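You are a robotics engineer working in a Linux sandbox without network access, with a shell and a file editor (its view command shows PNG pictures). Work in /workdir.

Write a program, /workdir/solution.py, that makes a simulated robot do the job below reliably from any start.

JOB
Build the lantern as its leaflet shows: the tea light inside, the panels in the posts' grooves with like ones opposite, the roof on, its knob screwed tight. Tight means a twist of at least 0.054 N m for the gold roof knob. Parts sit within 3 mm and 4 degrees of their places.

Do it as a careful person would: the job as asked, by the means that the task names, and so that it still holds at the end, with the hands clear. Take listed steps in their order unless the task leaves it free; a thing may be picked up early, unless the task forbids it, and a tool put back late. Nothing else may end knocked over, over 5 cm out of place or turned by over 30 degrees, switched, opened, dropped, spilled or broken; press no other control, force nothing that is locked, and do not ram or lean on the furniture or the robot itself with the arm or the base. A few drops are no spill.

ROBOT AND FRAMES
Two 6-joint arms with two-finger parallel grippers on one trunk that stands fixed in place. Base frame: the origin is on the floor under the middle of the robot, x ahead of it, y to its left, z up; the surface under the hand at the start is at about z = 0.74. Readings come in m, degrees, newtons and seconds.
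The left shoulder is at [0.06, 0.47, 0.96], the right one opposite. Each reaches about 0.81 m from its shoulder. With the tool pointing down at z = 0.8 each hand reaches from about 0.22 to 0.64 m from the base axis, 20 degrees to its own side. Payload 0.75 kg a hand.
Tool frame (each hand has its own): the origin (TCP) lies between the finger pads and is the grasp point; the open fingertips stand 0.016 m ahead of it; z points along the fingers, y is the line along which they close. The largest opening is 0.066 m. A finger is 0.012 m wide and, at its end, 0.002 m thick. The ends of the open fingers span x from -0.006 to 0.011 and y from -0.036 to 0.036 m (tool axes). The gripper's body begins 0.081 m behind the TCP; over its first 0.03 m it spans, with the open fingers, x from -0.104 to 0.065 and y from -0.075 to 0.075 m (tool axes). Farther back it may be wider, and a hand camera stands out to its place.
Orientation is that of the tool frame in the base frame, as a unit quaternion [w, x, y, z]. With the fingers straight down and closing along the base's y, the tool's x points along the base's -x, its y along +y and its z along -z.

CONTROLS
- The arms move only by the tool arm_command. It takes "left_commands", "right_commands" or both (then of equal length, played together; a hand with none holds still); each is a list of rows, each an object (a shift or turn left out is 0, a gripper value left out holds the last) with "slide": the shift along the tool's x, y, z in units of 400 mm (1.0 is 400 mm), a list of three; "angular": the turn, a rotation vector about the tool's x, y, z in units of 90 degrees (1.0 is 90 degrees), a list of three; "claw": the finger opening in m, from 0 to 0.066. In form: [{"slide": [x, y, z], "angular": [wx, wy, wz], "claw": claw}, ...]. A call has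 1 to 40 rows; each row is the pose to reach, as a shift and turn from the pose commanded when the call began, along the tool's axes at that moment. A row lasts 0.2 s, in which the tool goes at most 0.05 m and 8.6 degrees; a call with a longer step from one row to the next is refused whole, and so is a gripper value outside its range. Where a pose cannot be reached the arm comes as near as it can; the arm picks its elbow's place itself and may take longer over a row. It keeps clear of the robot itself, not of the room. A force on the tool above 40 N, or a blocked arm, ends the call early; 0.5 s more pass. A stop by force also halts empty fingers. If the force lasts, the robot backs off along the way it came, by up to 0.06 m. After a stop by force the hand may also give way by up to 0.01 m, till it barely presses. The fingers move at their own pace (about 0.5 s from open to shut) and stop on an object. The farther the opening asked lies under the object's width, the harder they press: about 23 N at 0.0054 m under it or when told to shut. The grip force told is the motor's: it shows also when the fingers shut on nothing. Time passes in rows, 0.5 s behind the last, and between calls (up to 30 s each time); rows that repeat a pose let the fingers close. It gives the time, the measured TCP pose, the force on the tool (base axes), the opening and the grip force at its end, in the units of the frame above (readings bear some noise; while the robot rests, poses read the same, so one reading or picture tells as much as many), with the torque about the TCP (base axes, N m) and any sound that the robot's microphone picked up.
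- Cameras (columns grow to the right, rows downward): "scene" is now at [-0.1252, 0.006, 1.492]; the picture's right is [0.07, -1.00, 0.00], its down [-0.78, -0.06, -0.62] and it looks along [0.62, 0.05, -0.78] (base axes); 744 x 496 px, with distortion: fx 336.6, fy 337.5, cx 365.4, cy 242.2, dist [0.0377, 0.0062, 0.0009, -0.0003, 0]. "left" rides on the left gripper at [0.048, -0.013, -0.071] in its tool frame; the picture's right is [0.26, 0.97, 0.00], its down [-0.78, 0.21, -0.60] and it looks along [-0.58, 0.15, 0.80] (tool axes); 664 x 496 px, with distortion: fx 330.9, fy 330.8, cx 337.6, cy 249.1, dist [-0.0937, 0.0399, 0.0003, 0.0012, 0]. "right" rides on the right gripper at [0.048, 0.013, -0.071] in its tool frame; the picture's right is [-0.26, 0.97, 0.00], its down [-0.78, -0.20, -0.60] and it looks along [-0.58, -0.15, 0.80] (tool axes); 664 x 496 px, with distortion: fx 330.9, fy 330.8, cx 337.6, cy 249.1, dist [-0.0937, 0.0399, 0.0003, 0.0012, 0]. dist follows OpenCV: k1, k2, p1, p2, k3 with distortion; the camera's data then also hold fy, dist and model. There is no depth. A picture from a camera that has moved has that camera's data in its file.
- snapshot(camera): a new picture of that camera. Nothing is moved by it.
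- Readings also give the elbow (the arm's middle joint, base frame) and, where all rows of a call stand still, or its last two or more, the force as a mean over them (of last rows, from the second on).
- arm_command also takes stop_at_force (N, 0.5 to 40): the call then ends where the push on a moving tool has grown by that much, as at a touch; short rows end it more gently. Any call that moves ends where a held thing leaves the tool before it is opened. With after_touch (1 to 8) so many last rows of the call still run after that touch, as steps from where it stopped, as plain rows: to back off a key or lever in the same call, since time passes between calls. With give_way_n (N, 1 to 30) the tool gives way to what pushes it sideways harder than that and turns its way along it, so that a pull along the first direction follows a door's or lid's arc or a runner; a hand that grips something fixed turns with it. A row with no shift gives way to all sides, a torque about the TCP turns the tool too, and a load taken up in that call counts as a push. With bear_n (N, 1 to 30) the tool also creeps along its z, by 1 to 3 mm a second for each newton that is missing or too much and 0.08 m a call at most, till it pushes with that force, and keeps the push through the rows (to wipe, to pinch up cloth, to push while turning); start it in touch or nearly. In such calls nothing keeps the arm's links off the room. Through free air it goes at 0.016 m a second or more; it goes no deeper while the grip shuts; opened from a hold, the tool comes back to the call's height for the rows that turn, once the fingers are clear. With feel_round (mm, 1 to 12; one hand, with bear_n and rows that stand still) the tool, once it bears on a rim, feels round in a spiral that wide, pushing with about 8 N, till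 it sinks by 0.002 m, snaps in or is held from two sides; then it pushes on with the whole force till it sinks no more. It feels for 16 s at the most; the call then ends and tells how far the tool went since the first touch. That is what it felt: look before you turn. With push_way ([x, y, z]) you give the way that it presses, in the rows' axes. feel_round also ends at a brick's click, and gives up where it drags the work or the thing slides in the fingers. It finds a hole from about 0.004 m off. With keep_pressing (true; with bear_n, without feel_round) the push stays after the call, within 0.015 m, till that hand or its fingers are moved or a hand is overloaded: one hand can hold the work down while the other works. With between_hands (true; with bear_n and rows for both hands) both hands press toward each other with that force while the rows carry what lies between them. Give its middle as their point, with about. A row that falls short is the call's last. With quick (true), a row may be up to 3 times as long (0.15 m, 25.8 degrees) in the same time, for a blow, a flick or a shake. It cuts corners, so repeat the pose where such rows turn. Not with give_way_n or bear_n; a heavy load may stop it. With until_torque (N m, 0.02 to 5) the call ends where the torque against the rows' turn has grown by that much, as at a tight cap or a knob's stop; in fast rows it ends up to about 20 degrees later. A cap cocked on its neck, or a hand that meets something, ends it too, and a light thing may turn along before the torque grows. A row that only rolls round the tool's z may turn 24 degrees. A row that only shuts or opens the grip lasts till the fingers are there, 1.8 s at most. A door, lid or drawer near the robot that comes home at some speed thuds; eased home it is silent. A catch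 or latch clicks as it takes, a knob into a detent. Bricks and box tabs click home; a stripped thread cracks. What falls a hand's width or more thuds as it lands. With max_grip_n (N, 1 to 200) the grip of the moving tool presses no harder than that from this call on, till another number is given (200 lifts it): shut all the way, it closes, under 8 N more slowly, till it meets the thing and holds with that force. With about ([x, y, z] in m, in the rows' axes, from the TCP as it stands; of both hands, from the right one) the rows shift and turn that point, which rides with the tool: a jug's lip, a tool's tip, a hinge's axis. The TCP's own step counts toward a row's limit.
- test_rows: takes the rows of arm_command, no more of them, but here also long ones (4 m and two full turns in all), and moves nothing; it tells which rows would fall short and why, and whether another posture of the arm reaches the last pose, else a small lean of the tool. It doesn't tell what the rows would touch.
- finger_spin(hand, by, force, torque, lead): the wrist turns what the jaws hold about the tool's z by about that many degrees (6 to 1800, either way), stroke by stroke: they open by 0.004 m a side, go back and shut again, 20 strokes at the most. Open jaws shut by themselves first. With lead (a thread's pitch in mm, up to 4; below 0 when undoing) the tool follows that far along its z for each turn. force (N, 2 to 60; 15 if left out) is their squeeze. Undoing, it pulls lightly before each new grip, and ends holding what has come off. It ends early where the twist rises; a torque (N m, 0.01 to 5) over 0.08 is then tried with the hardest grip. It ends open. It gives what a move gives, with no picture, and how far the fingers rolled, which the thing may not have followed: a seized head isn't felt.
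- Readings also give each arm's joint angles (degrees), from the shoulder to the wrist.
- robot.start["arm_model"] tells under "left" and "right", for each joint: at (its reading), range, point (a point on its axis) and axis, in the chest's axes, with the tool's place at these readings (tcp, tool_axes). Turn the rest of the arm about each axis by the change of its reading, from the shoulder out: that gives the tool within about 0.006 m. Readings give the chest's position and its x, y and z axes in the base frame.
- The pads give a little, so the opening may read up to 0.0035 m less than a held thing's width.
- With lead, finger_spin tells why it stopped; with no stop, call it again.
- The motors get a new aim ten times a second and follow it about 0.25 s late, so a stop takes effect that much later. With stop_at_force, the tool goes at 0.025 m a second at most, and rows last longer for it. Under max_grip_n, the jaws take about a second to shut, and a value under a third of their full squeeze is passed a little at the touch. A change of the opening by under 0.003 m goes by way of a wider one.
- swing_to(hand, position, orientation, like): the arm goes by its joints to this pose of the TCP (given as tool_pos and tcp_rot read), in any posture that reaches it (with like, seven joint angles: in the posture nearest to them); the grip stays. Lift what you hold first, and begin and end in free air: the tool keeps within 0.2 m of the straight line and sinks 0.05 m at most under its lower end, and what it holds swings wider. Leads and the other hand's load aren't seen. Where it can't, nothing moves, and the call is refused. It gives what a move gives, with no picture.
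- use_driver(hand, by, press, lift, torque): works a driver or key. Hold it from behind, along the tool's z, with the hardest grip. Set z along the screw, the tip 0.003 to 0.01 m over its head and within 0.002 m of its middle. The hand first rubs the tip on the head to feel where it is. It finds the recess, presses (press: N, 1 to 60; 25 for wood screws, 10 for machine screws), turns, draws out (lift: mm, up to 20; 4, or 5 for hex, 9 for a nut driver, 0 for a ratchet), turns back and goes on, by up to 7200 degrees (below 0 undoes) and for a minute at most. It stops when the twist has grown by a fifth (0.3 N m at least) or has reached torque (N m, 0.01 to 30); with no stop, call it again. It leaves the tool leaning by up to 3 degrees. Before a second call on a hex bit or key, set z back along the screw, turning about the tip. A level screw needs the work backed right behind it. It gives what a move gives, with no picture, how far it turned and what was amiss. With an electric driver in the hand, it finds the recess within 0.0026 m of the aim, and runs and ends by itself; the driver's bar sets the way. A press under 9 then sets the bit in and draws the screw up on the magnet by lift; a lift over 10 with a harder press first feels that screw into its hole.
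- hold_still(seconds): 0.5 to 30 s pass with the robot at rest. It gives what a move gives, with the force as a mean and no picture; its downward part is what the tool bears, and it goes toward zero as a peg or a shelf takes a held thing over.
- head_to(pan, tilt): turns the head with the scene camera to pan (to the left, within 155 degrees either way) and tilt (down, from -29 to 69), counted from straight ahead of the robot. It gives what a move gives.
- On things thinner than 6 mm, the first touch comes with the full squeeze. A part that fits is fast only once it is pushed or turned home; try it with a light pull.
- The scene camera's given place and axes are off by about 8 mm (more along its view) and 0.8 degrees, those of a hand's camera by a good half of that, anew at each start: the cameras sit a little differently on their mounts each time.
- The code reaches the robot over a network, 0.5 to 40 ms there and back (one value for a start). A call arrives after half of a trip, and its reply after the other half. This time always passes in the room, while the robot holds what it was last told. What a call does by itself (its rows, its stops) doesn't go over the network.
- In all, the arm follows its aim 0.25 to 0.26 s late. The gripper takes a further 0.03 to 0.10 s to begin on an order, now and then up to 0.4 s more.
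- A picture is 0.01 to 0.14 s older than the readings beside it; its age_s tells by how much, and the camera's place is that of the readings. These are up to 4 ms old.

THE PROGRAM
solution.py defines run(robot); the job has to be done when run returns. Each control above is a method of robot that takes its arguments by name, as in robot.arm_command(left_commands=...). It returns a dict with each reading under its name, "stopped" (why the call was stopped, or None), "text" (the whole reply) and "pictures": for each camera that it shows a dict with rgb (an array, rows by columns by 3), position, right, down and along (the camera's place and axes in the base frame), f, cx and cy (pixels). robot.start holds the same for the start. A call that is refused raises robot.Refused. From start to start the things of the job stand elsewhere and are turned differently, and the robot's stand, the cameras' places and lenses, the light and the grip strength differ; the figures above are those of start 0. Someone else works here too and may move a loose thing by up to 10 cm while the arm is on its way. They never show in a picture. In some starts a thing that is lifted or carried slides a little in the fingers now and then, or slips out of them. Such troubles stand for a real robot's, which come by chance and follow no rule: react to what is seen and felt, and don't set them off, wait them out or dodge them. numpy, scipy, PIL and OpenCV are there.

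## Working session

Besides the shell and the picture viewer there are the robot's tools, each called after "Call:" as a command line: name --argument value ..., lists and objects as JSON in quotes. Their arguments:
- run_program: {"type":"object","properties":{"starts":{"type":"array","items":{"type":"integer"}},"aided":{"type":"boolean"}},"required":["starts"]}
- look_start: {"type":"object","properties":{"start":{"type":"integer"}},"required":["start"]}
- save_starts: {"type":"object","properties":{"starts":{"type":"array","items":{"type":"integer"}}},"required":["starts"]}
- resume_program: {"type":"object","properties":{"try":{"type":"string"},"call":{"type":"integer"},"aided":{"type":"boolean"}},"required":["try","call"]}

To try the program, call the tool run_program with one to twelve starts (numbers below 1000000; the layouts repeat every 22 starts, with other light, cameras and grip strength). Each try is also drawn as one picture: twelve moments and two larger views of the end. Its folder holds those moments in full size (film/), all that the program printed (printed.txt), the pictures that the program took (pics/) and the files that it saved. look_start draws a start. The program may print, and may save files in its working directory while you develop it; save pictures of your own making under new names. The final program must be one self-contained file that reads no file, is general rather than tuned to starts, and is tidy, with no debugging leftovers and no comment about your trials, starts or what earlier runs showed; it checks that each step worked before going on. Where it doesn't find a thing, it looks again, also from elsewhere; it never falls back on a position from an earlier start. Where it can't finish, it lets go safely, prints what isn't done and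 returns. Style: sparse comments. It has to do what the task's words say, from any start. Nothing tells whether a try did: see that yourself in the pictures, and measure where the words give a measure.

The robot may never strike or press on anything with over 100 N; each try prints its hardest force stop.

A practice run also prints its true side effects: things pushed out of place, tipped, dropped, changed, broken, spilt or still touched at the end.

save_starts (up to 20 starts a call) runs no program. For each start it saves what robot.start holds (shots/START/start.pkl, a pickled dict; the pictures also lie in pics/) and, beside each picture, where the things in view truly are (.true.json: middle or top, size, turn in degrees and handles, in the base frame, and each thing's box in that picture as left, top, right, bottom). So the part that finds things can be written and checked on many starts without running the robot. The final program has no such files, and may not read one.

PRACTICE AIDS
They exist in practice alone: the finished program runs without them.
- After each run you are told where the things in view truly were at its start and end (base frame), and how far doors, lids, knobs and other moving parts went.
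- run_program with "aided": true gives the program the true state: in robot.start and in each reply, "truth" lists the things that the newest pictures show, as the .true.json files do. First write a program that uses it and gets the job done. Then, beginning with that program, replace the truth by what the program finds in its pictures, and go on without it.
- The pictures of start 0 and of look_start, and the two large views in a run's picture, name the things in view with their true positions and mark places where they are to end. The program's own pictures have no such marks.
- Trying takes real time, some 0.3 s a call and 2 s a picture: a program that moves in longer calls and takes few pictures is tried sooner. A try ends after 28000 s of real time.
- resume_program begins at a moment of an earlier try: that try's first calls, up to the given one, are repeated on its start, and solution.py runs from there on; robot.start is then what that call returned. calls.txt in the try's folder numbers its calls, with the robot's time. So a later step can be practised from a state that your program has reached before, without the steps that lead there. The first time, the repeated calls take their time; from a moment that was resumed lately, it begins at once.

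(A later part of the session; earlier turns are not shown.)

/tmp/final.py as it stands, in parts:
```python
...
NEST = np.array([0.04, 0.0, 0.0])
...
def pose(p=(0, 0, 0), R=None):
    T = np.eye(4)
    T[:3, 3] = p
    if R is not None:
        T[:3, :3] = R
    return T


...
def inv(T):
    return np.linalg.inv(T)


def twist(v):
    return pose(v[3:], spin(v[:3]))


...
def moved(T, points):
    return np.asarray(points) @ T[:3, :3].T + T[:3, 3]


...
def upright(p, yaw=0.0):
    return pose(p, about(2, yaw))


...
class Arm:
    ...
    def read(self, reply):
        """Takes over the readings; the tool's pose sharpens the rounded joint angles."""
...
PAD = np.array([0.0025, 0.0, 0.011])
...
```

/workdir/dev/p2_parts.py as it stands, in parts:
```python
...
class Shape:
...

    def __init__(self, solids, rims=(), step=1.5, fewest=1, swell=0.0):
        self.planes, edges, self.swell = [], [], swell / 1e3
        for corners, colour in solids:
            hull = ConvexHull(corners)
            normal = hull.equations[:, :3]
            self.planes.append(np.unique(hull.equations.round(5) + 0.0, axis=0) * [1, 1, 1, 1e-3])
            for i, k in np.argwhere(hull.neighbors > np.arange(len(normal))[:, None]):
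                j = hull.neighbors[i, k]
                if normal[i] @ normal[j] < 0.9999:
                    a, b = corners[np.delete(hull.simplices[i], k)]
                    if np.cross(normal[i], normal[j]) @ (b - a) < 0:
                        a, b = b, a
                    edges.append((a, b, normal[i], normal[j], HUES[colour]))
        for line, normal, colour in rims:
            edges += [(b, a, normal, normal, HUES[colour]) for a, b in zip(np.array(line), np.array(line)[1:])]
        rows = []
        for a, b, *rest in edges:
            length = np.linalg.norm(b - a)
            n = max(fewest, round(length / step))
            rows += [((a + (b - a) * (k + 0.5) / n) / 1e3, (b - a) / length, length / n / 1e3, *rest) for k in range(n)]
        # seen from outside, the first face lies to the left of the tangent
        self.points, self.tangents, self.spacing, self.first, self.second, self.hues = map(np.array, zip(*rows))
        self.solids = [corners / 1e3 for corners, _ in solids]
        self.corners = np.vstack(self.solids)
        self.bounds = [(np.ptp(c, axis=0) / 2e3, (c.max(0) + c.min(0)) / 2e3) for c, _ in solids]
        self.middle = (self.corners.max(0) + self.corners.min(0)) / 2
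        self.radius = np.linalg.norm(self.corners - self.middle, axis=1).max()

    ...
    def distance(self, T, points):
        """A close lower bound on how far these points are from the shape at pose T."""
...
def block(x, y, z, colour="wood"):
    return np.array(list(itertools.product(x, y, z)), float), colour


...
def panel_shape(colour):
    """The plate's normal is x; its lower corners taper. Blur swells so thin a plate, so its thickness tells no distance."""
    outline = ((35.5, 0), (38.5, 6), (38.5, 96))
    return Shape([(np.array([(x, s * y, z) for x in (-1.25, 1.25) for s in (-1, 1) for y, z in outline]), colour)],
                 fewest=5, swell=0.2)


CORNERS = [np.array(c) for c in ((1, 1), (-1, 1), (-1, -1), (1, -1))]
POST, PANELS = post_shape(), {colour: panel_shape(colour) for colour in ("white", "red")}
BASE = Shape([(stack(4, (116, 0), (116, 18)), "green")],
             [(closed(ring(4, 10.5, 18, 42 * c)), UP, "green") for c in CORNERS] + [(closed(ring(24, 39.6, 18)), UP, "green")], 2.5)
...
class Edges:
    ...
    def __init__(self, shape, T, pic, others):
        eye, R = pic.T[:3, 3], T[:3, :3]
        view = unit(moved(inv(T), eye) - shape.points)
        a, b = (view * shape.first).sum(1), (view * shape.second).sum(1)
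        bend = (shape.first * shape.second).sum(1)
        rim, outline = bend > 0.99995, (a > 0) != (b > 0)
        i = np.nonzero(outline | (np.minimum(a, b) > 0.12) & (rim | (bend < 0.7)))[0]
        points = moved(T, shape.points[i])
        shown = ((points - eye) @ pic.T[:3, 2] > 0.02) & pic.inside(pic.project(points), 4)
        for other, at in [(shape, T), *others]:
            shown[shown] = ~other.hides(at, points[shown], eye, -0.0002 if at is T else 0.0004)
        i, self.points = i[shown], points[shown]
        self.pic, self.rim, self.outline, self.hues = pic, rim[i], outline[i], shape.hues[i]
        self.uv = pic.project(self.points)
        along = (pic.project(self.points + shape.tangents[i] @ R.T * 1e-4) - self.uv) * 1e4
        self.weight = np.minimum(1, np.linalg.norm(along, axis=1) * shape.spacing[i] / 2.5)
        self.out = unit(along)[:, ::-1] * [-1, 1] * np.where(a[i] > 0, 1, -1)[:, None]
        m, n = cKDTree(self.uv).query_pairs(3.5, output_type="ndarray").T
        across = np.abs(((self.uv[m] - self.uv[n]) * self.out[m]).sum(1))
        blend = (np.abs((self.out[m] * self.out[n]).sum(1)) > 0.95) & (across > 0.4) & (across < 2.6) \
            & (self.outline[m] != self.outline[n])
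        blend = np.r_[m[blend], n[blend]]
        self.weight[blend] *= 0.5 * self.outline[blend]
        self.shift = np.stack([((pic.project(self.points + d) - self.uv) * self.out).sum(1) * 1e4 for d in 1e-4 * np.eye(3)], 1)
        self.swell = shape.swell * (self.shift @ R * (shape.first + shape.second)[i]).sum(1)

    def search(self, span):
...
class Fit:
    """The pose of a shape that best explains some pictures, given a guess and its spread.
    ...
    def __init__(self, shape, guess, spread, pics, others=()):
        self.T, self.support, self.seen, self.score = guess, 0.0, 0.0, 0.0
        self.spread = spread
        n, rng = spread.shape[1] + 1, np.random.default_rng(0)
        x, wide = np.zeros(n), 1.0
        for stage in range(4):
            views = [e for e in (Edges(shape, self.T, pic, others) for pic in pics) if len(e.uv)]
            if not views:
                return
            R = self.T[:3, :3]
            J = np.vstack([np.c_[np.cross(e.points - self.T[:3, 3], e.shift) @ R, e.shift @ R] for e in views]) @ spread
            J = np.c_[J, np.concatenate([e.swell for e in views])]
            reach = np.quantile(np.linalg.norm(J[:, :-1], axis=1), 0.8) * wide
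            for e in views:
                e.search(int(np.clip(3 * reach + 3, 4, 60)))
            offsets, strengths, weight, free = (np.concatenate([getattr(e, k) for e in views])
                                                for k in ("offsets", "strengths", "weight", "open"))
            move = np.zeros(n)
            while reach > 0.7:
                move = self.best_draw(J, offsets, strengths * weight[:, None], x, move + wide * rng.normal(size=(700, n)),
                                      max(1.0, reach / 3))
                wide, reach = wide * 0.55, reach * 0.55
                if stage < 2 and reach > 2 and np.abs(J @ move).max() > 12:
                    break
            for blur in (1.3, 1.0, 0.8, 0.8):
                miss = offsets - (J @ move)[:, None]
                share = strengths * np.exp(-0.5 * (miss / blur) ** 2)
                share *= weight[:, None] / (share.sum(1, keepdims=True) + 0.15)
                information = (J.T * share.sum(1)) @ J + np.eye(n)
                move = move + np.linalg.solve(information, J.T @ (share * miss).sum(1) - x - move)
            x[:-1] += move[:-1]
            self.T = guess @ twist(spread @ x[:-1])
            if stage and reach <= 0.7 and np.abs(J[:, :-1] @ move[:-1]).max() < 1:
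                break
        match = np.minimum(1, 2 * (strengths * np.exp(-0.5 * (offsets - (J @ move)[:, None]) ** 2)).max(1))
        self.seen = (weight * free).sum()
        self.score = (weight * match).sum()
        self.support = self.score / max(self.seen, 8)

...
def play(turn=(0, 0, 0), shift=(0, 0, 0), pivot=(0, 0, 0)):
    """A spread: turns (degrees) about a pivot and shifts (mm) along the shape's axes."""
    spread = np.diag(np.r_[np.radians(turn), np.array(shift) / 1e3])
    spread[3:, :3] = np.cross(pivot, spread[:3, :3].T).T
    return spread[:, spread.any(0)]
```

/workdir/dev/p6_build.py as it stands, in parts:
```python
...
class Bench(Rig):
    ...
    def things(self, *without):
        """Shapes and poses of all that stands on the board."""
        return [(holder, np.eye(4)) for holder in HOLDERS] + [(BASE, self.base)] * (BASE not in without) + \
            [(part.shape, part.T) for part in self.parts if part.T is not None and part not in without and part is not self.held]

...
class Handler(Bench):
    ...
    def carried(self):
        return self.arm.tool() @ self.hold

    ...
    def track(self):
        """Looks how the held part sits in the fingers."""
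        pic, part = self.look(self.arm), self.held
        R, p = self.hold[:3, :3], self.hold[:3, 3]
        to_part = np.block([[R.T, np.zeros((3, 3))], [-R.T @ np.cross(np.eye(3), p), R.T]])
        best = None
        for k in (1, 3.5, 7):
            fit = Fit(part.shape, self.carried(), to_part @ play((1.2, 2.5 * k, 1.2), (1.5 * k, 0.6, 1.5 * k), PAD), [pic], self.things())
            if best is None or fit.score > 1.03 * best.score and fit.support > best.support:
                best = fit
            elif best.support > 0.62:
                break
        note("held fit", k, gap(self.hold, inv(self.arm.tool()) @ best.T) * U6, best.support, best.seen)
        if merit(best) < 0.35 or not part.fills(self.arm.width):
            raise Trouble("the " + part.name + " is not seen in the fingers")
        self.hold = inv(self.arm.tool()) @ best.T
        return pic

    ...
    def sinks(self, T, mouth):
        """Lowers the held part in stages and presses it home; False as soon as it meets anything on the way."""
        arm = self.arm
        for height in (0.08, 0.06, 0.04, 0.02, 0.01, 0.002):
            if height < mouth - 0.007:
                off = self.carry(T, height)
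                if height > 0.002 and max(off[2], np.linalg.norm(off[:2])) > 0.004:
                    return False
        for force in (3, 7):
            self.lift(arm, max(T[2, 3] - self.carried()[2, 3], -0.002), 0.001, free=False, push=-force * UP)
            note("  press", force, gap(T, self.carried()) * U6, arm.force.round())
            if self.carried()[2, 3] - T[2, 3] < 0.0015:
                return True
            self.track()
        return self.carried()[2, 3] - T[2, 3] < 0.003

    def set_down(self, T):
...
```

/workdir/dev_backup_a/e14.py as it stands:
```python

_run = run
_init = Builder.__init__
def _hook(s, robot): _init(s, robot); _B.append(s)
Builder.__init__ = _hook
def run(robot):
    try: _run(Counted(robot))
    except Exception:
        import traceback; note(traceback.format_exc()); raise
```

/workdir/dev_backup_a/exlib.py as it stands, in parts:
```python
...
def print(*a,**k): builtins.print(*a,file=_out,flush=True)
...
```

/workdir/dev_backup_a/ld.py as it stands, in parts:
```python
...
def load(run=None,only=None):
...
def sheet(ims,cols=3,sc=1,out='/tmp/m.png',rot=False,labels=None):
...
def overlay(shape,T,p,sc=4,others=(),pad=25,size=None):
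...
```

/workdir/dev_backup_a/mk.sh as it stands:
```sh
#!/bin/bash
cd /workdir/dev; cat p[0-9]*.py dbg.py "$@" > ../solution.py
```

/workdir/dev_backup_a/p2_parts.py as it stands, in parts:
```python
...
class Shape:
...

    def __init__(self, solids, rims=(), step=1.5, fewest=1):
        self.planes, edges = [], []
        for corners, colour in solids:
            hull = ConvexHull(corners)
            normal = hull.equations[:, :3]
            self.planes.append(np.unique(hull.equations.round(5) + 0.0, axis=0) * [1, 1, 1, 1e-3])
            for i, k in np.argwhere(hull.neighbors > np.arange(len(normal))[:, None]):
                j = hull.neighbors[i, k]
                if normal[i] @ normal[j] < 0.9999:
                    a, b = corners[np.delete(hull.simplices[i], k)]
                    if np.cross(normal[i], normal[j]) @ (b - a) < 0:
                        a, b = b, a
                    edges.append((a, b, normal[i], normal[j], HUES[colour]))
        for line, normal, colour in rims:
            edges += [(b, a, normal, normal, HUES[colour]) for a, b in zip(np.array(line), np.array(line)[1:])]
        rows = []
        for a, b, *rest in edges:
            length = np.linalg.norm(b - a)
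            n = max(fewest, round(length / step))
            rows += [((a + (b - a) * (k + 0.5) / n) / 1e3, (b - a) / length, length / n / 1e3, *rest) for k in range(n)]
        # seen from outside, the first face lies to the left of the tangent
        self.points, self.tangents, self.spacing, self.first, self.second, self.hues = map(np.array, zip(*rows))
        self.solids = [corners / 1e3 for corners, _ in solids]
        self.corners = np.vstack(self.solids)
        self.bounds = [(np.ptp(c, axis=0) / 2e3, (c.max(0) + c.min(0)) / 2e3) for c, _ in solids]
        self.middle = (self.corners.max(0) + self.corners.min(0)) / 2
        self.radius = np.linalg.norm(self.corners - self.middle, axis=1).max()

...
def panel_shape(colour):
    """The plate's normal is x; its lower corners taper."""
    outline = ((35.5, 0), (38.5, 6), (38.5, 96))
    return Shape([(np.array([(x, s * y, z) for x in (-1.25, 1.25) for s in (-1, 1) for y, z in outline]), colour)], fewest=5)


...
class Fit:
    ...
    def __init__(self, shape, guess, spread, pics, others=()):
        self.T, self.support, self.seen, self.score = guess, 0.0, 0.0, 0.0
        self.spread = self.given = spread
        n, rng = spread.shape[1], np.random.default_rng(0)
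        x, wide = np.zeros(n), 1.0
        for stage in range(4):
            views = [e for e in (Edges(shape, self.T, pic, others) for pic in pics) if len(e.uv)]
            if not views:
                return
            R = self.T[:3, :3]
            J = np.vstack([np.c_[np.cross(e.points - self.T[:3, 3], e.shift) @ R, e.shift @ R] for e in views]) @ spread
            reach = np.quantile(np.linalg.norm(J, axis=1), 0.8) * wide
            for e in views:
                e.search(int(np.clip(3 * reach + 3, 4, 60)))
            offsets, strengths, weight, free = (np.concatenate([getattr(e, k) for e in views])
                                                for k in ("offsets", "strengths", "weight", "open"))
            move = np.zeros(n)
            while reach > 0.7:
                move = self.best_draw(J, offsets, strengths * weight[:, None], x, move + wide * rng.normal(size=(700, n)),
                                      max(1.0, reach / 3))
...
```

```bash
cd /workdir/dev; cat > /tmp/v.py <<'E'
exec(open('ld.py').read().split("if __name__")[0])
def note(*a): pass
posts=[(POST,pose(NEST)@upright(np.r_[0.042*c,0.005],90*k)) for k,c in enumerate(CORNERS)]+[(BASE,pose(NEST))]
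P=load('039_start78',[66,60]); ims=[]
for n in (60,66):
  p=P[n]
  base=[t for t in P[60].truth+P[66].truth if t['name']=='lantern base'][0]
  B=upright(np.array(base['centre'])-[0,0,0.009],base['yaw']+90)@pose(-NEST)
  for t in p.truth:
    if 'panel' in t['name'] and 0.865<t['foot_top_z'][0]<0.88 and t['tilt']<1:
        sh=PANELS['white' if 'white' in t['name'] else 'red']
        T0=inv(B)@upright(np.array(t['centre'])-[0,0,0.048],t['yaw']+90)
        tool=p.tool; h=inv(tool)@T0; pad=moved(inv(h),PAD); T0=T0@pose((pad[0],0,0))
        ims.append(overlay(sh,T0,p,others=posts,size=600))
        hold=inv(tool)@T0
        for it in range(3):
            R,q=hold[:3,:3],hold[:3,3]
            to=np.block([[R.T,np.zeros((3,3))],[-R.T@np.cross(np.eye(3),q),R.T]])
            f=Fit(sh,tool@hold,to@play((1.2,2.5*3.5,1.2),(1.5*3.5,0.6,1.5*3.5),PAD),[p],posts); hold=inv(tool)@f.T
        ims.append(overlay(sh,f.T,p,others=posts,size=600))
sheet(ims,2)
E
python3 /tmp/v.py; grep -n "held fit" /workdir/runs/039_start78/out.txt | sed -n 18,45p
```

```text
276:held fit 1 [-0.07 -0.09 -0.25 -0.3   0.28 -0.27] 0.998 93.462
280:held fit 1 [ 0.11 -0.09 -0.08 -0.04 -0.   -0.08] 0.98 91.515
287:held fit 1 [ 0.04  0.04 -0.02  0.11 -0.03 -0.06] 0.982 91.49
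295:held fit 1 [-0.01  0.01  0.01 -0.09  0.01 -0.14] 0.982 88.121
320:held fit 1 [-0.05  0.16 -0.26  0.65  0.31 -0.11] 0.99 96.437
324:held fit 1 [ 0.08 -0.15 -0.05 -0.31 -0.   -0.26] 0.929 101.415
331:held fit 1 [ 0.05  0.06  0.01  0.19 -0.01 -0.39] 0.911 99.214
339:held fit 1 [ 0.    0.03 -0.    0.1   0.03  0.11] 0.912 95.017
363:held fit 1 [ 0.02 -0.43 -0.38 -0.86  0.35  0.33] 0.85 140.865
367:held fit 1 [ 0.03  0.17  0.05  0.23 -0.12 -0.01] 0.953 141.721
374:held fit 1 [ 0.04  0.09  0.01  0.17 -0.1  -0.04] 0.947 141.628
382:held fit 1 [-0.01 -0.02 -0.01 -0.04  0.05 -0.02] 0.949 137.637
409:held fit 1 [-0.07  0.05 -0.28 -0.03  0.44 -0.03] 0.938 134.64
413:held fit 1 [ 0.18 -0.08 -0.01 -0.09 -0.16 -0.07] 0.832 151.847
421:held fit 1 [-0.03 -0.1  -0.04 -0.12  0.06 -0.04] 0.875 141.62
429:held fit 1 [-0.01 -0.   -0.01 -0.03  0.02 -0.07] 0.857 140.503
453:held fit 1 [-0.21 -0.09  0.13  0.24  0.42 -0.47] 0.87 206.0
457:held fit 1 [ 0.02  0.12 -0.05  0.11 -0.09  0.1 ] 0.844 198.0
464:held fit 1 [-0.04  0.02  0.03 -0.08  0.07 -0.09] 0.836 199.0
484:held fit 1 [-1.15  0.81  0.    0.54  0.37 -0.95] 0.804 105.594
488:held fit 1 [-0.11 -0.35  0.11 -0.28  0.02  0.18] 0.804 105.483
497:held fit 1 [ 0.03 -0.08  0.13  0.04 -0.06 -0.32] 0.791 105.486
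506:held fit 1 [ 0.67  0.27 -0.16  0.29 -0.08 -0.54] 0.58 77.449
512:held fit 1 [ 0.62 -0.45 -0.15 -0.29 -0.21  0.25] 0.821 91.256
518:held fit 1 [ 0.33 -0.09  0.1  -0.06 -0.14  0.03] 0.8 92.033
527:held fit 1 [ 0.49 -0.35  0.04 -0.06  0.07 -0.48] 0.593 79.851
533:held fit 1 [ 0.21 -0.09  0.03 -0.11 -0.23  0.17] 0.795 90.782
543:held fit 1 [ 0.07 -0.11 -0.    0.   -0.02  0.  ] 0.795 90.697
```

View /tmp/m.png

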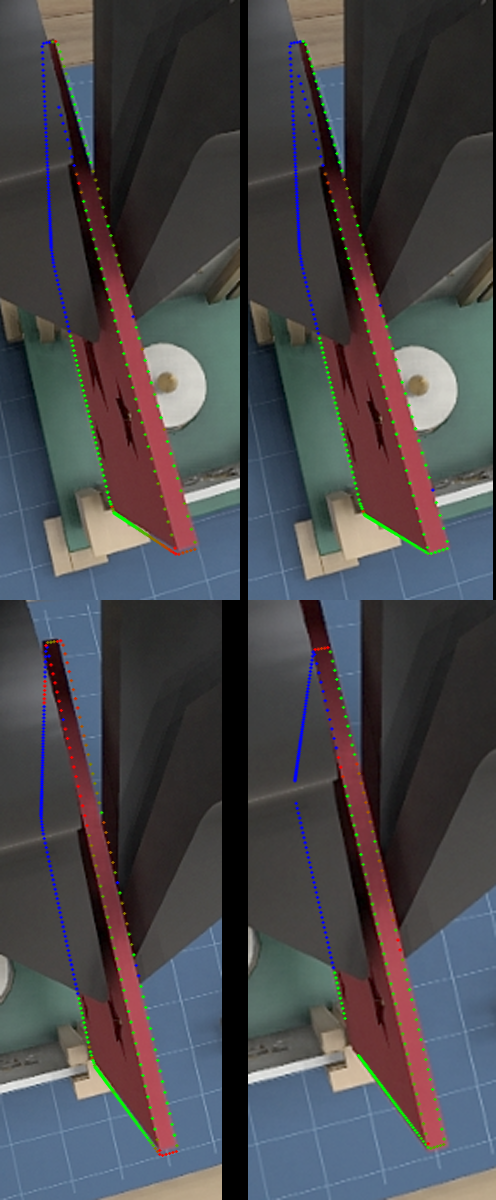

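```bash
cd /workdir/dev; cat > t_held3.py <<'E'
exec(open('ld.py').read().split("if __name__")[0])
def note(*a): pass
posts=[(POST,pose(NEST)@upright(np.r_[0.042*c,0.005],90*k)) for k,c in enumerate(CORNERS)]+[(BASE,pose(NEST))]
def track(sh,tool,hold,p):
    R,q=hold[:3,:3],hold[:3,3]
    to=np.block([[R.T,np.zeros((3,3))],[-R.T@np.cross(np.eye(3),q),R.T]])
    best=None
    for k in (1,3.5,7):
        fit=Fit(sh,tool@hold,to@play((1.2,2.5*k,1.2),(1.5*k,0.6,1.5*k),PAD),[p],posts)
        if best is None or fit.score>1.03*best.score and fit.support>best.support: best=fit
        elif best.support>0.62: break
    return best
SW=eval(os.environ.get('SW','(0,0.0001,0.0002)'))
allr={s:[] for s in SW}
for r in sorted(sum((glob.glob('/workdir/runs/%s*/'%a) for a in sys.argv[1:]),[])):
    try: L=open(r+'out.txt').read().split('=== state post5')[1].split('=== state panel9')[0]
    except Exception: continue
    nums=[int(l.split()[1]) for l in L.split('\n') if l.startswith('  pic')][:26]
    P=load(r.split('/')[-2],nums); base=None; seqs=[]; cur=[]
    for n,p in P.items():
        for t in p.truth:
            if t['name']=='lantern base': base=t
    B=upright(np.array(base['centre'])-[0,0,0.009],base['yaw']+90)@pose(-NEST)
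    for n,p in P.items():
        if p.name=='right' and p.width<0.004:
            c=[t for t in p.truth if 'panel' in t['name']]
            if not c: continue
            t=min(c,key=lambda t: np.linalg.norm(moved(inv(B),np.array(t['centre']))-p.tool[:3,3]))
            cur.append((p,t))
        elif cur: seqs.append(cur); cur=[]
    out={s:[] for s in SW}
    for seq in seqs:
        for sw in SW:
            hold=None
            for p,t in seq[:4]:
                sh=PANELS['white' if 'white' in t['name'] else 'red']; sh.swell=sw
                T0=inv(B)@upright(np.array(t['centre'])-[0,0,0.048],t['yaw']+90)
                if hold is None:
                    h=inv(p.tool)@T0; pad=moved(inv(h),PAD); hold=inv(p.tool)@T0@pose((pad[0],0,0))
                f=track(sh,p.tool,hold,p); hold=inv(p.tool)@f.T
            e=(moved(f.T,(0,0,0.048))-moved(T0,(0,0,0.048)))[2]*1e3
            out[sw].append(e); allr[sw].append(e)
    print(r.split('/')[-2],*['| %.1f %s'%(k*1e3,np.round(v,1)) for k,v in out.items()],flush=True)
for k,v in allr.items(): print(k,len(v),np.mean(v).round(2),np.std(v).round(2),np.min(v).round(1),np.max(v).round(1))
E
(python3 t_held3.py 039 > /tmp/a.txt 2>&1 & python3 t_held3.py 040 > /tmp/b.txt 2>&1; wait); cat /tmp/a.txt /tmp/b.txt; ls /workdir/runs | tail -50 | tr '\n' ' '
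```

```text
039_start67 | 0.0 [ 0.6  0.7 -0.4  0. ] | 0.1 [0.5 1.  0.2 0.4] | 0.2 [0.4 1.1 0.5 0.4]
039_start70 | 0.0 [1.7 1.3 1.4 0. ] | 0.1 [ 0.7  1.3 -0.1 -0.1] | 0.2 [ 0.5  1.3 -0.1 -0.1]
039_start72 | 0.0 [2.  2.  0.5] | 0.1 [1.  1.  0.3] | 0.2 [0.8 0.8 0.3]
039_start76 | 0.0 [1.  0.8 0.3 0. ] | 0.1 [ 0.3  0.3 -0.9 -0.1] | 0.2 [ 0.2  0.2 -0.9 -0.1]
039_start78 | 0.0 [ 0.6  0.5  0.3 -0.4] | 0.1 [ 0.7 -0.3  0.2 -0.4] | 0.2 [ 0.4 -0.4  0.2 -0.4]
039_start80 | 0.0 [ 0.7  0.6 -0.3 -0.6] | 0.1 [ 0.5  0.6 -0.  -0.5] | 0.2 [ 0.5  0.3 -2.  -0.5]
0 23 0.58 0.71 -0.6 2.0
0.0001 23 0.3 0.53 -0.9 1.3
0.0002 23 0.15 0.68 -2.0 1.3
040_start110 | 0.0 [0.8 1.1 0.3 1.6] | 0.1 [-0.4 -0.   0.   1.6] | 0.2 [-0.7 -0.3  0.1  1.6]
040_start112 | 0.0 [2.5 1.6 1.3] | 0.1 [ 0.7  0.  -1.1] | 0.2 [ 0.4 -0.3 -1.7]
040_start113 | 0.0 [0.2 0.3 2.1] | 0.1 [-0.6 -0.1  3.2] | 0.2 [-1.  -0.1  3.4]
040_start115 | 0.0 [ 0.7  0.4  0.4 -0.2] | 0.1 [ 0.7  0.5  0.4 -0.3] | 0.2 [ 0.8  0.5  0.4 -0.3]
040_start117 | 0.0 [ 1.1  0.8 -0.2  1.6] | 0.1 [-0.   0.5 -0.4 -0.3] | 0.2 [-0.3  0.5 -1.7  1.6]
040_start118 | 0.0 [ 0.2  0.5 -0.4  0. ] | 0.1 [ 0.1  0.3 -0.4 -0. ] | 0.2 [ 0.1  0.3 -0.4 -0. ]
040_start119 | 0.0 [ 1.4  1.4 -0.2 -0.6] | 0.1 [-3.4  0.5 -0.2 -0.7] | 0.2 [-7.   0.4 -0.2 -0.7]
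040_start121 | 0.0 [ 0.3  0.  -0.1 -0.4] | 0.1 [ 0.2 -0.1 -0.  -0.3] | 0.2 [ 0.2 -0.1 -0.  -0.3]
0 30 0.62 0.79 -0.6 2.5
0.0001 30 0.01 0.98 -3.4 3.2
0.0002 30 -0.17 1.58 -7.0 3.4
026_start0 027_start0 028_start0 029_start0 030_start0 030_start10 030_start14 030_start19 030_start2 030_start4 031_start0 032_start1 032_start15 032_start16 032_start18 032_start21 032_start3 032_start5 032_start6 033_start25 033_start28 033_start29 033_start30 033_start31 033_start33 033_start34 033_start35 033_start39 033_start42 037_start28 037_start46 037_start47 037_start48 037_start54 037_start56 038_start47 039_start67 039_start70 039_start72 039_start76 039_start78 039_start80 040_start110 040_start112 040_start113 040_start115 040_start117 040_start118 040_start119 040_start121 
```

```bash
cd /workdir/dev; export SW="(0,0.00003,0.00006)"; (python3 t_held3.py 039 033 > /tmp/a.txt 2>&1 & python3 t_held3.py 040 037 032 > /tmp/b.txt 2>&1; wait); cat /tmp/a.txt /tmp/b.txt
```

```text
033_start25 | 0.0 [ 0.5  0.   0.2 -0.3] | 0.0 [ 0.4 -0.1  0.2 -0.4] | 0.1 [ 0.3 -0.1  0.3 -0.4]
033_start29 | 0.0 [ 0.1  0.3  0.3 -0.1] | 0.0 [-0.   0.3  0.3 -0.2] | 0.1 [-0.   0.2  0.3 -0.2]
033_start30 | 0.0 [ 0.9  1.  -0.9  0.7] | 0.0 [ 0.5  0.9 -1.  -0.1] | 0.1 [-0.5  0.7 -1.3 -0.1]
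033_start31 | 0.0 [ 0.   1.8 -0.1 -0.3] | 0.0 [ 0.2  0.1 -0.1 -0.4] | 0.1 [ 2.   0.  -0.2 -0.5]
033_start33 | 0.0 [4.  2.  0.3 0.5] | 0.0 [4.2 2.  0.4 0.6] | 0.1 [ 1.2  1.6  0.5 -0.7]
033_start34 | 0.0 [ -4.9  21.9 -19.2] | 0.0 [-4.3 12.6 -3.1] | 0.1 [-6.2 22.  -4.7]
033_start35 | 0.0 [0.9 1.  1.6 2.8] | 0.0 [0.8 0.8 1.4 3. ] | 0.1 [0.5 0.5 1.2 3.3]
033_start39 | 0.0 [ 0.4  0.9 -0.5 -0.4] | 0.0 [ 0.4  0.9 -0.4 -0.3] | 0.1 [ 0.3  1.  -0.3 -0.2]
033_start42 | 0.0 [1.2 0.7 1.3 1.2] | 0.0 [1.2 0.5 1.9 0.9] | 0.1 [2.  0.1 2.6 0.6]
039_start67 | 0.0 [ 0.6  0.7 -0.4  0. ] | 0.0 [ 0.5  0.8 -2.8  0.2] | 0.1 [ 0.5  0.9 -0.   0.4]
039_start70 | 0.0 [1.7 1.3 1.4 0. ] | 0.0 [ 1.4  1.3  0.  -0. ] | 0.1 [ 1.   1.3 -0.1 -0.1]
039_start72 | 0.0 [2.  2.  0.5] | 0.0 [1.7 1.7 0.6] | 0.1 [1.3 1.3 0.4]
039_start76 | 0.0 [1.  0.8 0.3 0. ] | 0.0 [ 0.8  0.7 -0.8 -0. ] | 0.1 [ 0.5  0.4 -0.9 -0.1]
039_start78 | 0.0 [ 0.6  0.5  0.3 -0.4] | 0.0 [ 0.7  0.3  0.3 -0.4] | 0.1 [ 0.8 -0.1  0.3 -0.4]
039_start80 | 0.0 [ 0.7  0.6 -0.3 -0.6] | 0.0 [ 0.6  0.6 -0.2 -0.5] | 0.1 [ 0.5  0.6 -0.1 -0.5]
0 58 0.57 3.98 -19.2 21.9
3e-05 58 0.54 2.02 -4.3 12.6
6e-05 58 0.58 3.14 -6.2 22.0
037_start28 | 0.0 [ 1.7  2.1 -0.2] | 0.0 [ 1.4  2.3 -0.3] | 0.1 [ 1.1  2.6 -0.3]
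037_start46 | 0.0 [ 0.1  0.9  0.1 -0.2] | 0.0 [ 0.  -0.   0.1 -0.2] | 0.1 [ 0.  -0.2  0.1 -0.3]
037_start47 | 0.0 [-0.   0.5  1.1  0.3] | 0.0 [-0.2  0.5  1.6  0.2] | 0.1 [-0.5  0.4  0.3  0.2]
037_start48 | 0.0 [ 1.4 -0.   1.5  2. ] | 0.0 [ 1.3 -0.2  0.9  1.9] | 0.1 [ 1.1 -0.4  0.5  0.2]
037_start54 | 0.0 [0.7 0.3 0.3 0.3] | 0.0 [0.6 0.1 0.3 0.2] | 0.1 [0.5 0.  0.3 0.2]
037_start56 | 0.0 [ 0.8 -0.2  0.3  0.6] | 0.0 [ 0.8 -0.3  0.3  0.2] | 0.1 [ 0.7 -0.4  0.1 -0.1]
040_start110 | 0.0 [0.8 1.1 0.3 1.6] | 0.0 [0.5 0.8 0.2 1.6] | 0.1 [-0.   0.3  0.   1.6]
040_start112 | 0.0 [2.5 1.6 1.3] | 0.0 [2.  1.2 0.7] | 0.1 [ 1.3  0.5 -0.2]
040_start113 | 0.0 [0.2 0.3 2.1] | 0.0 [-0.2  0.1  2.5] | 0.1 [-0.7 -0.   2.9]
040_start115 | 0.0 [ 0.7  0.4  0.4 -0.2] | 0.0 [ 0.7  0.3  0.4 -0.2] | 0.1 [ 0.7  0.5  0.4 -0.3]
040_start117 | 0.0 [ 1.1  0.8 -0.2  1.6] | 0.0 [ 0.8  0.7 -0.3  1.6] | 0.1 [ 0.3  0.6 -0.4  0.2]
040_start118 | 0.0 [ 0.2  0.5 -0.4  0. ] | 0.0 [ 0.1  0.4 -0.4 -0. ] | 0.1 [ 0.1  0.4 -0.4 -0. ]
040_start119 | 0.0 [ 1.4  1.4 -0.2 -0.6] | 0.0 [ 0.1  1.2 -0.2 -0.7] | 0.1 [-2.2  0.8 -0.2 -0.7]
040_start121 | 0.0 [ 0.3  0.  -0.1 -0.4] | 0.0 [ 0.3 -0.  -0.  -0.3] | 0.1 [ 0.3 -0.  -0.  -0.3]
0 53 0.62 0.75 -0.6 2.5
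3e-05 53 0.48 0.74 -0.7 2.5
6e-05 53 0.21 0.76 -2.2 2.9
```

```bash
cd /workdir/dev; sed -i 's/(1.5\*k,0.6,1.5\*k),PAD),\[p\],posts)/(1.5*k,0.6,1.5*k if k>1 else 0.5),PAD),[p],posts)/' t_held3.py; grep -n "0.5),PAD" t_held3.py; export SW="(0,0.00005,0.0001)"; (python3 t_held3.py 039 033_start2 033_start3[01359] 033_start42 > /tmp/a.txt 2>&1 & python3 t_held3.py 040 037 > /tmp/b.txt 2>&1; wait); cat /tmp/a.txt /tmp/b.txt
```

```text
9:        fit=Fit(sh,tool@hold,to@play((1.2,2.5*k,1.2),(1.5*k,0.6,1.5*k if k>1 else 0.5),PAD),[p],posts)
033_start25 | 0.0 [ 0.6  0.   0.2 -0.3] | 0.1 [ 0.4 -0.2  0.3 -0.4] | 0.1 [ 0.3 -0.2  0.3 -0.4]
033_start29 | 0.0 [ 0.1  0.3  0.4 -0.1] | 0.1 [ 0.   0.2  0.3 -0.2] | 0.1 [ 0.   0.1  0.4 -0.2]
033_start30 | 0.0 [ 0.3  0.5 -0.2 -0.8] | 0.1 [-0.9  0.4 -1.2 -1. ] | 0.1 [-2.8  0.4 -1.4 -1.2]
033_start31 | 0.0 [ 1.9  0.2 -0.1 -0.2] | 0.1 [-0.2  0.1  1.7 -0.5] | 0.1 [-0.7 -0.   1.8 -0.5]
033_start33 | 0.0 [ 2.6  0.9 -1.   0. ] | 0.1 [ 1.   0.7  0.4 -0.1] | 0.1 [ 0.7  0.3  0.5 -0.1]
033_start35 | 0.0 [-0.3  0.1  1.1  3.7] | 0.1 [-0.6 -0.1  1.   2.6] | 0.1 [-0.7 -0.2  1.   2.8]
033_start39 | 0.0 [ 0.3  0.6 -0.5 -0.4] | 0.1 [ 0.2  0.5 -0.3 -0.2] | 0.1 [ 0.1  0.4 -0.2 -0.1]
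033_start42 | 0.0 [ 0.5 -0.2  3.5  0.5] | 0.1 [ 0.2 -0.4  4.   0.3] | 0.1 [ 0.  -0.5  4.1  0.4]
039_start67 | 0.0 [ 0.5  0.5 -0.4  0. ] | 0.1 [ 0.4  0.5 -0.1  0.3] | 0.1 [0.3 0.4 0.2 0.4]
039_start70 | 0.0 [0.7 1.4 1.1 0. ] | 0.1 [ 0.4  0.8  1.  -0.1] | 0.1 [ 0.3  0.6  0.9 -0.1]
039_start72 | 0.0 [0.6 1.2 0.4] | 0.1 [0.3 1.  0.3] | 0.1 [0.3 0.9 0.3]
039_start76 | 0.0 [ 0.9  0.2 -0.6  0.2] | 0.1 [ 0.  -0.  -0.9  0.1] | 0.1 [-0.  -0.1  0.6  0.1]
039_start78 | 0.0 [ 0.5 -0.2  0.2 -0.4] | 0.1 [ 0.5 -0.3  0.2 -0.4] | 0.1 [ 0.5 -0.3  0.2 -0.4]
039_start80 | 0.0 [ 0.7  0.5 -0.3 -0.6] | 0.1 [ 0.5  0.4 -0.1 -0.5] | 0.1 [ 0.5  0.1 -0.  -0.5]
0 55 0.39 0.89 -1.0 3.7
5e-05 55 0.23 0.81 -1.2 4.0
0.0001 55 0.18 0.92 -2.8 4.1
037_start28 | 0.0 [ 0.6  2.5 -0.2] | 0.1 [0.4 2.6 2.4] | 0.1 [0.3 2.7 2.5]
037_start46 | 0.0 [ 0.1 -0.5  0.1 -0.2] | 0.1 [ 0.  -0.5  0.1 -0.3] | 0.1 [ 0.  -0.6  0.1 -0.3]
037_start47 | 0.0 [-0.7  0.3  0.1  0.3] | 0.1 [-0.8 -0.2  0.2  0.3] | 0.1 [-0.9 -0.4  0.4  0.3]
037_start48 | 0.0 [ 1.  -0.5  0.7  1.6] | 0.1 [ 0.8 -0.6  0.6  1.5] | 0.1 [ 0.8 -0.7  0.6  1.4]
037_start54 | 0.0 [0.7 0.4 0.3 0.3] | 0.1 [0.5 0.1 0.3 0.2] | 0.1 [ 0.5 -0.7  0.3  0.2]
037_start56 | 0.0 [ 0.8 -0.6  0.3 -0.2] | 0.1 [ 0.8 -0.7  0.3 -0.4] | 0.1 [ 0.8 -0.7  0.3 -0.5]
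040_start110 | 0.0 [-0.4 -0.1 -0.2  1.7] | 0.1 [-0.7 -0.4 -0.3  1.6] | 0.1 [-0.8 -0.5 -0.4  1.6]
040_start112 | 0.0 [ 0.9 -0.   0.2] | 0.1 [ 0.4 -0.4 -0.6] | 0.1 [ 0.2 -0.5 -1.4]
040_start113 | 0.0 [-1.1 -0.1  3.6] | 0.1 [-1.2 -0.2  3.9] | 0.1 [-0.9 -0.2  3.9]
040_start115 | 0.0 [ 0.8  0.3  0.4 -0.2] | 0.1 [ 0.7  0.3  0.4 -0.3] | 0.1 [ 0.7  0.2  0.4 -0.3]
040_start117 | 0.0 [-0.2  0.5  0.3  1.1] | 0.1 [-0.5  0.4  0.3  0.8] | 0.1 [-0.6  0.4  0.3  0.8]
040_start118 | 0.0 [ 0.2  0.6 -0.4 -0. ] | 0.1 [ 0.1  0.4 -0.4 -0.1] | 0.1 [ 0.1  0.4 -0.4 -0.1]
040_start119 | 0.0 [ 0.8  0.9 -0.3 -0.7] | 0.1 [-2.   0.6 -0.3 -0.7] | 0.1 [-6.   0.4 -0.3 -0.7]
040_start121 | 0.0 [ 0.3 -0.1 -0.1 -0.4] | 0.1 [ 0.3 -0.2 -0.1 -0.4] | 0.1 [ 0.3 -0.3 -0.1 -0.4]
0 53 0.29 0.79 -1.1 3.6
5e-05 53 0.18 0.93 -2.0 3.9
0.0001 53 0.04 1.25 -6.0 3.9
```

```bash
cd /workdir/dev; python3 - <<'E'
import re
s=open('p2_parts.py').read()
s=s.replace("step=1.5, fewest=1, swell=0.0):\n        self.planes, edges, self.swell = [], [], swell / 1e3","step=1.5, fewest=1):\n        self.planes, edges = [], []")
s=s.replace('''lower corners taper. Blur swells so thin a plate, so its thickness tells no distance."""''','''lower corners taper."""''')
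s=s.replace("colour)],\n                 fewest=5, swell=0.2)","colour)], fewest=5)")
s=s.replace("        self.swell = shape.swell * (self.shift @ R * (shape.first + shape.second)[i]).sum(1)\n","")
s=s.replace("spread.shape[1] + 1, np","spread.shape[1], np")
s=s.replace("            J = np.c_[J, np.concatenate([e.swell for e in views])]\n","")
s=s.replace("np.linalg.norm(J[:, :-1], axis=1)","np.linalg.norm(J, axis=1)")
s=s.replace("x[:-1] += move[:-1]\n            self.T = guess @ twist(spread @ x[:-1])","x += move\n            self.T = guess @ twist(spread @ x)")
s=s.replace("np.abs(J[:, :-1] @ move[:-1]).max()","np.abs(J @ move).max()")
open('p2_parts.py','w').write(s)
s=open('p6_build.py').read()
s=s.replace('''        for k in (1, 3.5, 7):
            fit = Fit(part.shape, self.carried(), to_part @ play((1.2, 2.5 * k, 1.2), (1.5 * k, 0.6, 1.5 * k), PAD), [pic], self.things())
''','''        for k, depth in ((1, 0.6), (3.5, 5), (7, 10)):
            fit = Fit(part.shape, self.carried(), to_part @ play((1.2, 2.5 * k, 1.2), (1.5 * k, 0.6, depth), PAD), [pic], self.things())
''')
s=s.replace('''        return self.carried()[2, 3] - T[2, 3] < 0.003
''','''        # a panel seen edge-on tells its height poorly; it is checked once it is let go
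        return self.carried()[2, 3] - T[2, 3] < (0.01 if self.held in self.panels else 0.004)
''')
open('p6_build.py','w').write(s)
E
grep -n swell p*.py; diff p2_parts.py ../dev_backup_a/p2_parts.py; ./mk.sh e14.py; python3 und.py; cat p3_plan.py | head -120
```

```text
139a140
>         self.expected = len(i)
189c190
<         self.spread = spread
---
>         self.spread = self.given = spread
216c217
<             x += move
---
>             x = x + move
223a225,226
>         self.spread = spread @ np.linalg.cholesky(np.linalg.inv(information))
>         self.views = views
unknown attrs set()


# ---------------------------------------------------------------- planning

PAD = np.array([0.0025, 0.0, 0.011])


def hand_balls():
    """Balls that fill the gripper: centre, radius and the side to which each moves as the fingers open."""
    balls, z = [], 14.5
    while z > -62:
        s = (16 - z) / 68
        r = 1.5 + 12 * min(s, 1)
        low, high = -5 - 23 * s + r, 10.5 + 19.5 * s - r
        balls += [(x, side * r, z, r, side) for side in (-1, 1) for x in np.linspace(low, high, math.ceil((high - low) / r / 1.5) + 1)]
        z -= 1.3 * r
    for xs, ys, zs, r in (((-17, 0, 17), np.linspace(-63, 63, 7), (-88,), 20), ((49,), (-13, 0, 13), (-82,), 18),
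                          ((-92, -62), (-6, 6), (-116,), 25), ((0,), (0,), (-125, -160, -200), 36)):
        balls += [(*centre, r, 0) for centre in itertools.product(xs, ys, zs)]
    balls = np.array(balls)
    return balls[:, :3] / 1e3, balls[:, 3] / 1e3, np.outer(balls[:, 4], (0, 0.5, 0))


BALLS, BALL_RADII, BALL_TRAVEL = hand_balls()


def grips(spots, yaws, leans, pad=PAD):
    """Tool poses in a part's frame that put the finger pads on one of these spots."""
    axes = [hand_axes(yaw, lean) for yaw in yaws for lean in leans]
    return np.array([pose(spot - R @ pad, R) for spot in np.array(spots) / 1e3 for R in axes])


class Part:
    """A piece of the kit: where it is, how it may be gripped, by what turn it repeats and what patch of colour it makes."""

    def __init__(self, name, shape, width, grips, symmetry, patch, T=None, spot=None, lean=10):
        self.name, self.shape, self.width, self.grips, self.symmetry, self.patch = name, shape, width, grips, symmetry, patch
        self.T, self.spot, self.lean = T, spot, lean
        self.opening = min(width + 0.016, 0.062)
        self.outline = shape.points[::max(1, len(shape.points) // 120)]
        self.play = self.origin = self.goal = self.seat = None
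        self.done = False

    def turns(self, T):
        return [T @ upright((0, 0, 0), yaw) for yaw in range(0, 360, self.symmetry)]

    def lookalikes(self, T):
        """The poses, T first, in which the part has the same outline as at T."""
        return [T @ upright((0, 0, 0), yaw) for yaw in (QUARTERS if self.shape is POST else (0,))]

    def fills(self, opening):
        return max(self.width - 0.0045, 0.0006) < opening < self.width + 0.003

    def seated(self, T, slack=1):
        return self.seat is not None and tilt_of(T) < 3 * slack and \
            np.linalg.norm(moved(T, self.shape.middle) - moved(self.seat, self.shape.middle)) < 0.0028 * slack


QUARTERS, AROUND = range(0, 360, 90), range(0, 360, 15)
SCREWING_GRIPS = grips([(0, 0, 15)], AROUND, (0,), PAD * UP)


def kit():
    leans, wide = range(-40, 50, 5), range(-30, 51, 5)
    return (Part("tea light", LIGHT, 0.0378, grips([(0, 0, 14), (0, 0, 16.5)], AROUND, wide), 30, ("white", 0.014, 0.02),
                 spot=(-0.09, 0)),
            [Part("post", POST, 0.016, grips([(0, 0, 84)], QUARTERS, leans), 360, ("wood", 0.008, 0.008), pose(seat))
             for seat in RACK_SEATS],
            [Part("panel", PANELS["white"], 0.0025, grips([(0, y, z) for y in (-10, 0, 10) for z in (68, 76)], (90, 270), leans),
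                  180, None, pose(seat), lean=-15) for seat in STAND_SEATS],
            Part("roof", ROOF, 0.0298, grips([(0, 0, 42), (0, 0, 45)], QUARTERS, range(-45, 50, 5)), 90, ("green", 0.014, 0.06),
                 spot=(-0.085, 0.17)),
            Part("knob", KNOB, 0.0248, grips([(0, 0, 15)], range(0, 360, 5), wide), 30, ("gold", 0.017, 0.013), spot=(-0.085, 0.07)))


def clearance(arm, q, opening, obstacles, load=None):
    """For each set of joint readings, how far the arm and the points it carries stay from the obstacles."""
    q = np.atleast_2d(q)
    T, stand = arm.tool(q), arm.stand()
    elbow, wrist = (moved(stand, p)[:, None] for p in arm.chain(q + arm.slack(q, arm.cal))[:2])
    local = np.vstack([BALLS + BALL_TRAVEL * opening] + ([] if load is None else [load]))
    points = np.concatenate([local @ np.swapaxes(T[:, :3, :3], 1, 2) + T[:, None, :3, 3],
                             elbow + (wrist - elbow) * np.linspace(0, 0.85, 7)[:, None]], 1)
    radii = np.r_[BALL_RADII, np.zeros(len(local) - len(BALLS)), [0.04] * 7]
    least = np.full(points.shape[:2], 0.05)
    for shape, at in obstacles:
        near = np.linalg.norm(points - moved(at, shape.middle), axis=2) - radii < shape.radius + 0.05
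        if near.any():
            least[near] = np.minimum(least[near], shape.distance(at, points[near]) - np.broadcast_to(radii, near.shape)[near])
    return least.min(1)


def bulk(arm):
    """An arm as obstacles for the other one."""
    stand = arm.stand()
    joints = moved(stand, [arm.shoulder, *arm.chain(arm.q)[:2]])
    links = [pose(a, Rotation.align_vectors([b - a], [UP])[0].as_matrix()) for a, b in zip(joints, joints[1:])]
    return [(HAND_BULK, arm.tool())] + [(LINK_BULK, T) for T in links]


def raised(T, heights):
    """The poses T (one or many), each lifted by each of the heights."""
    T = np.repeat(np.asarray(T)[..., None, :, :], len(heights), -3)
    T[..., 2, 3] += heights
    return T


def strain(q, room):
    """How poorly a posture suits fine work: a stretched arm or a straight wrist follows its aim roughly."""
    stretch = 1 / np.sin(np.radians(np.maximum(q[..., 2] - 11, 4)) / 2)
    return np.maximum(stretch, 1.4) + (np.maximum(50 - q[..., 4], 0) / 30) ** 2 + np.maximum(8 - room, 0) / 8


def cheapest(costs, extra, patience=400):
    """The index with the least sum of a known cost and a further one that is dear to work out."""
    best, least = None, np.inf
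    for flat in np.argsort(costs, axis=None)[:patience]:
        index = np.unravel_index(flat, costs.shape)
        if costs[index] >= least - 0.05:
            break
```

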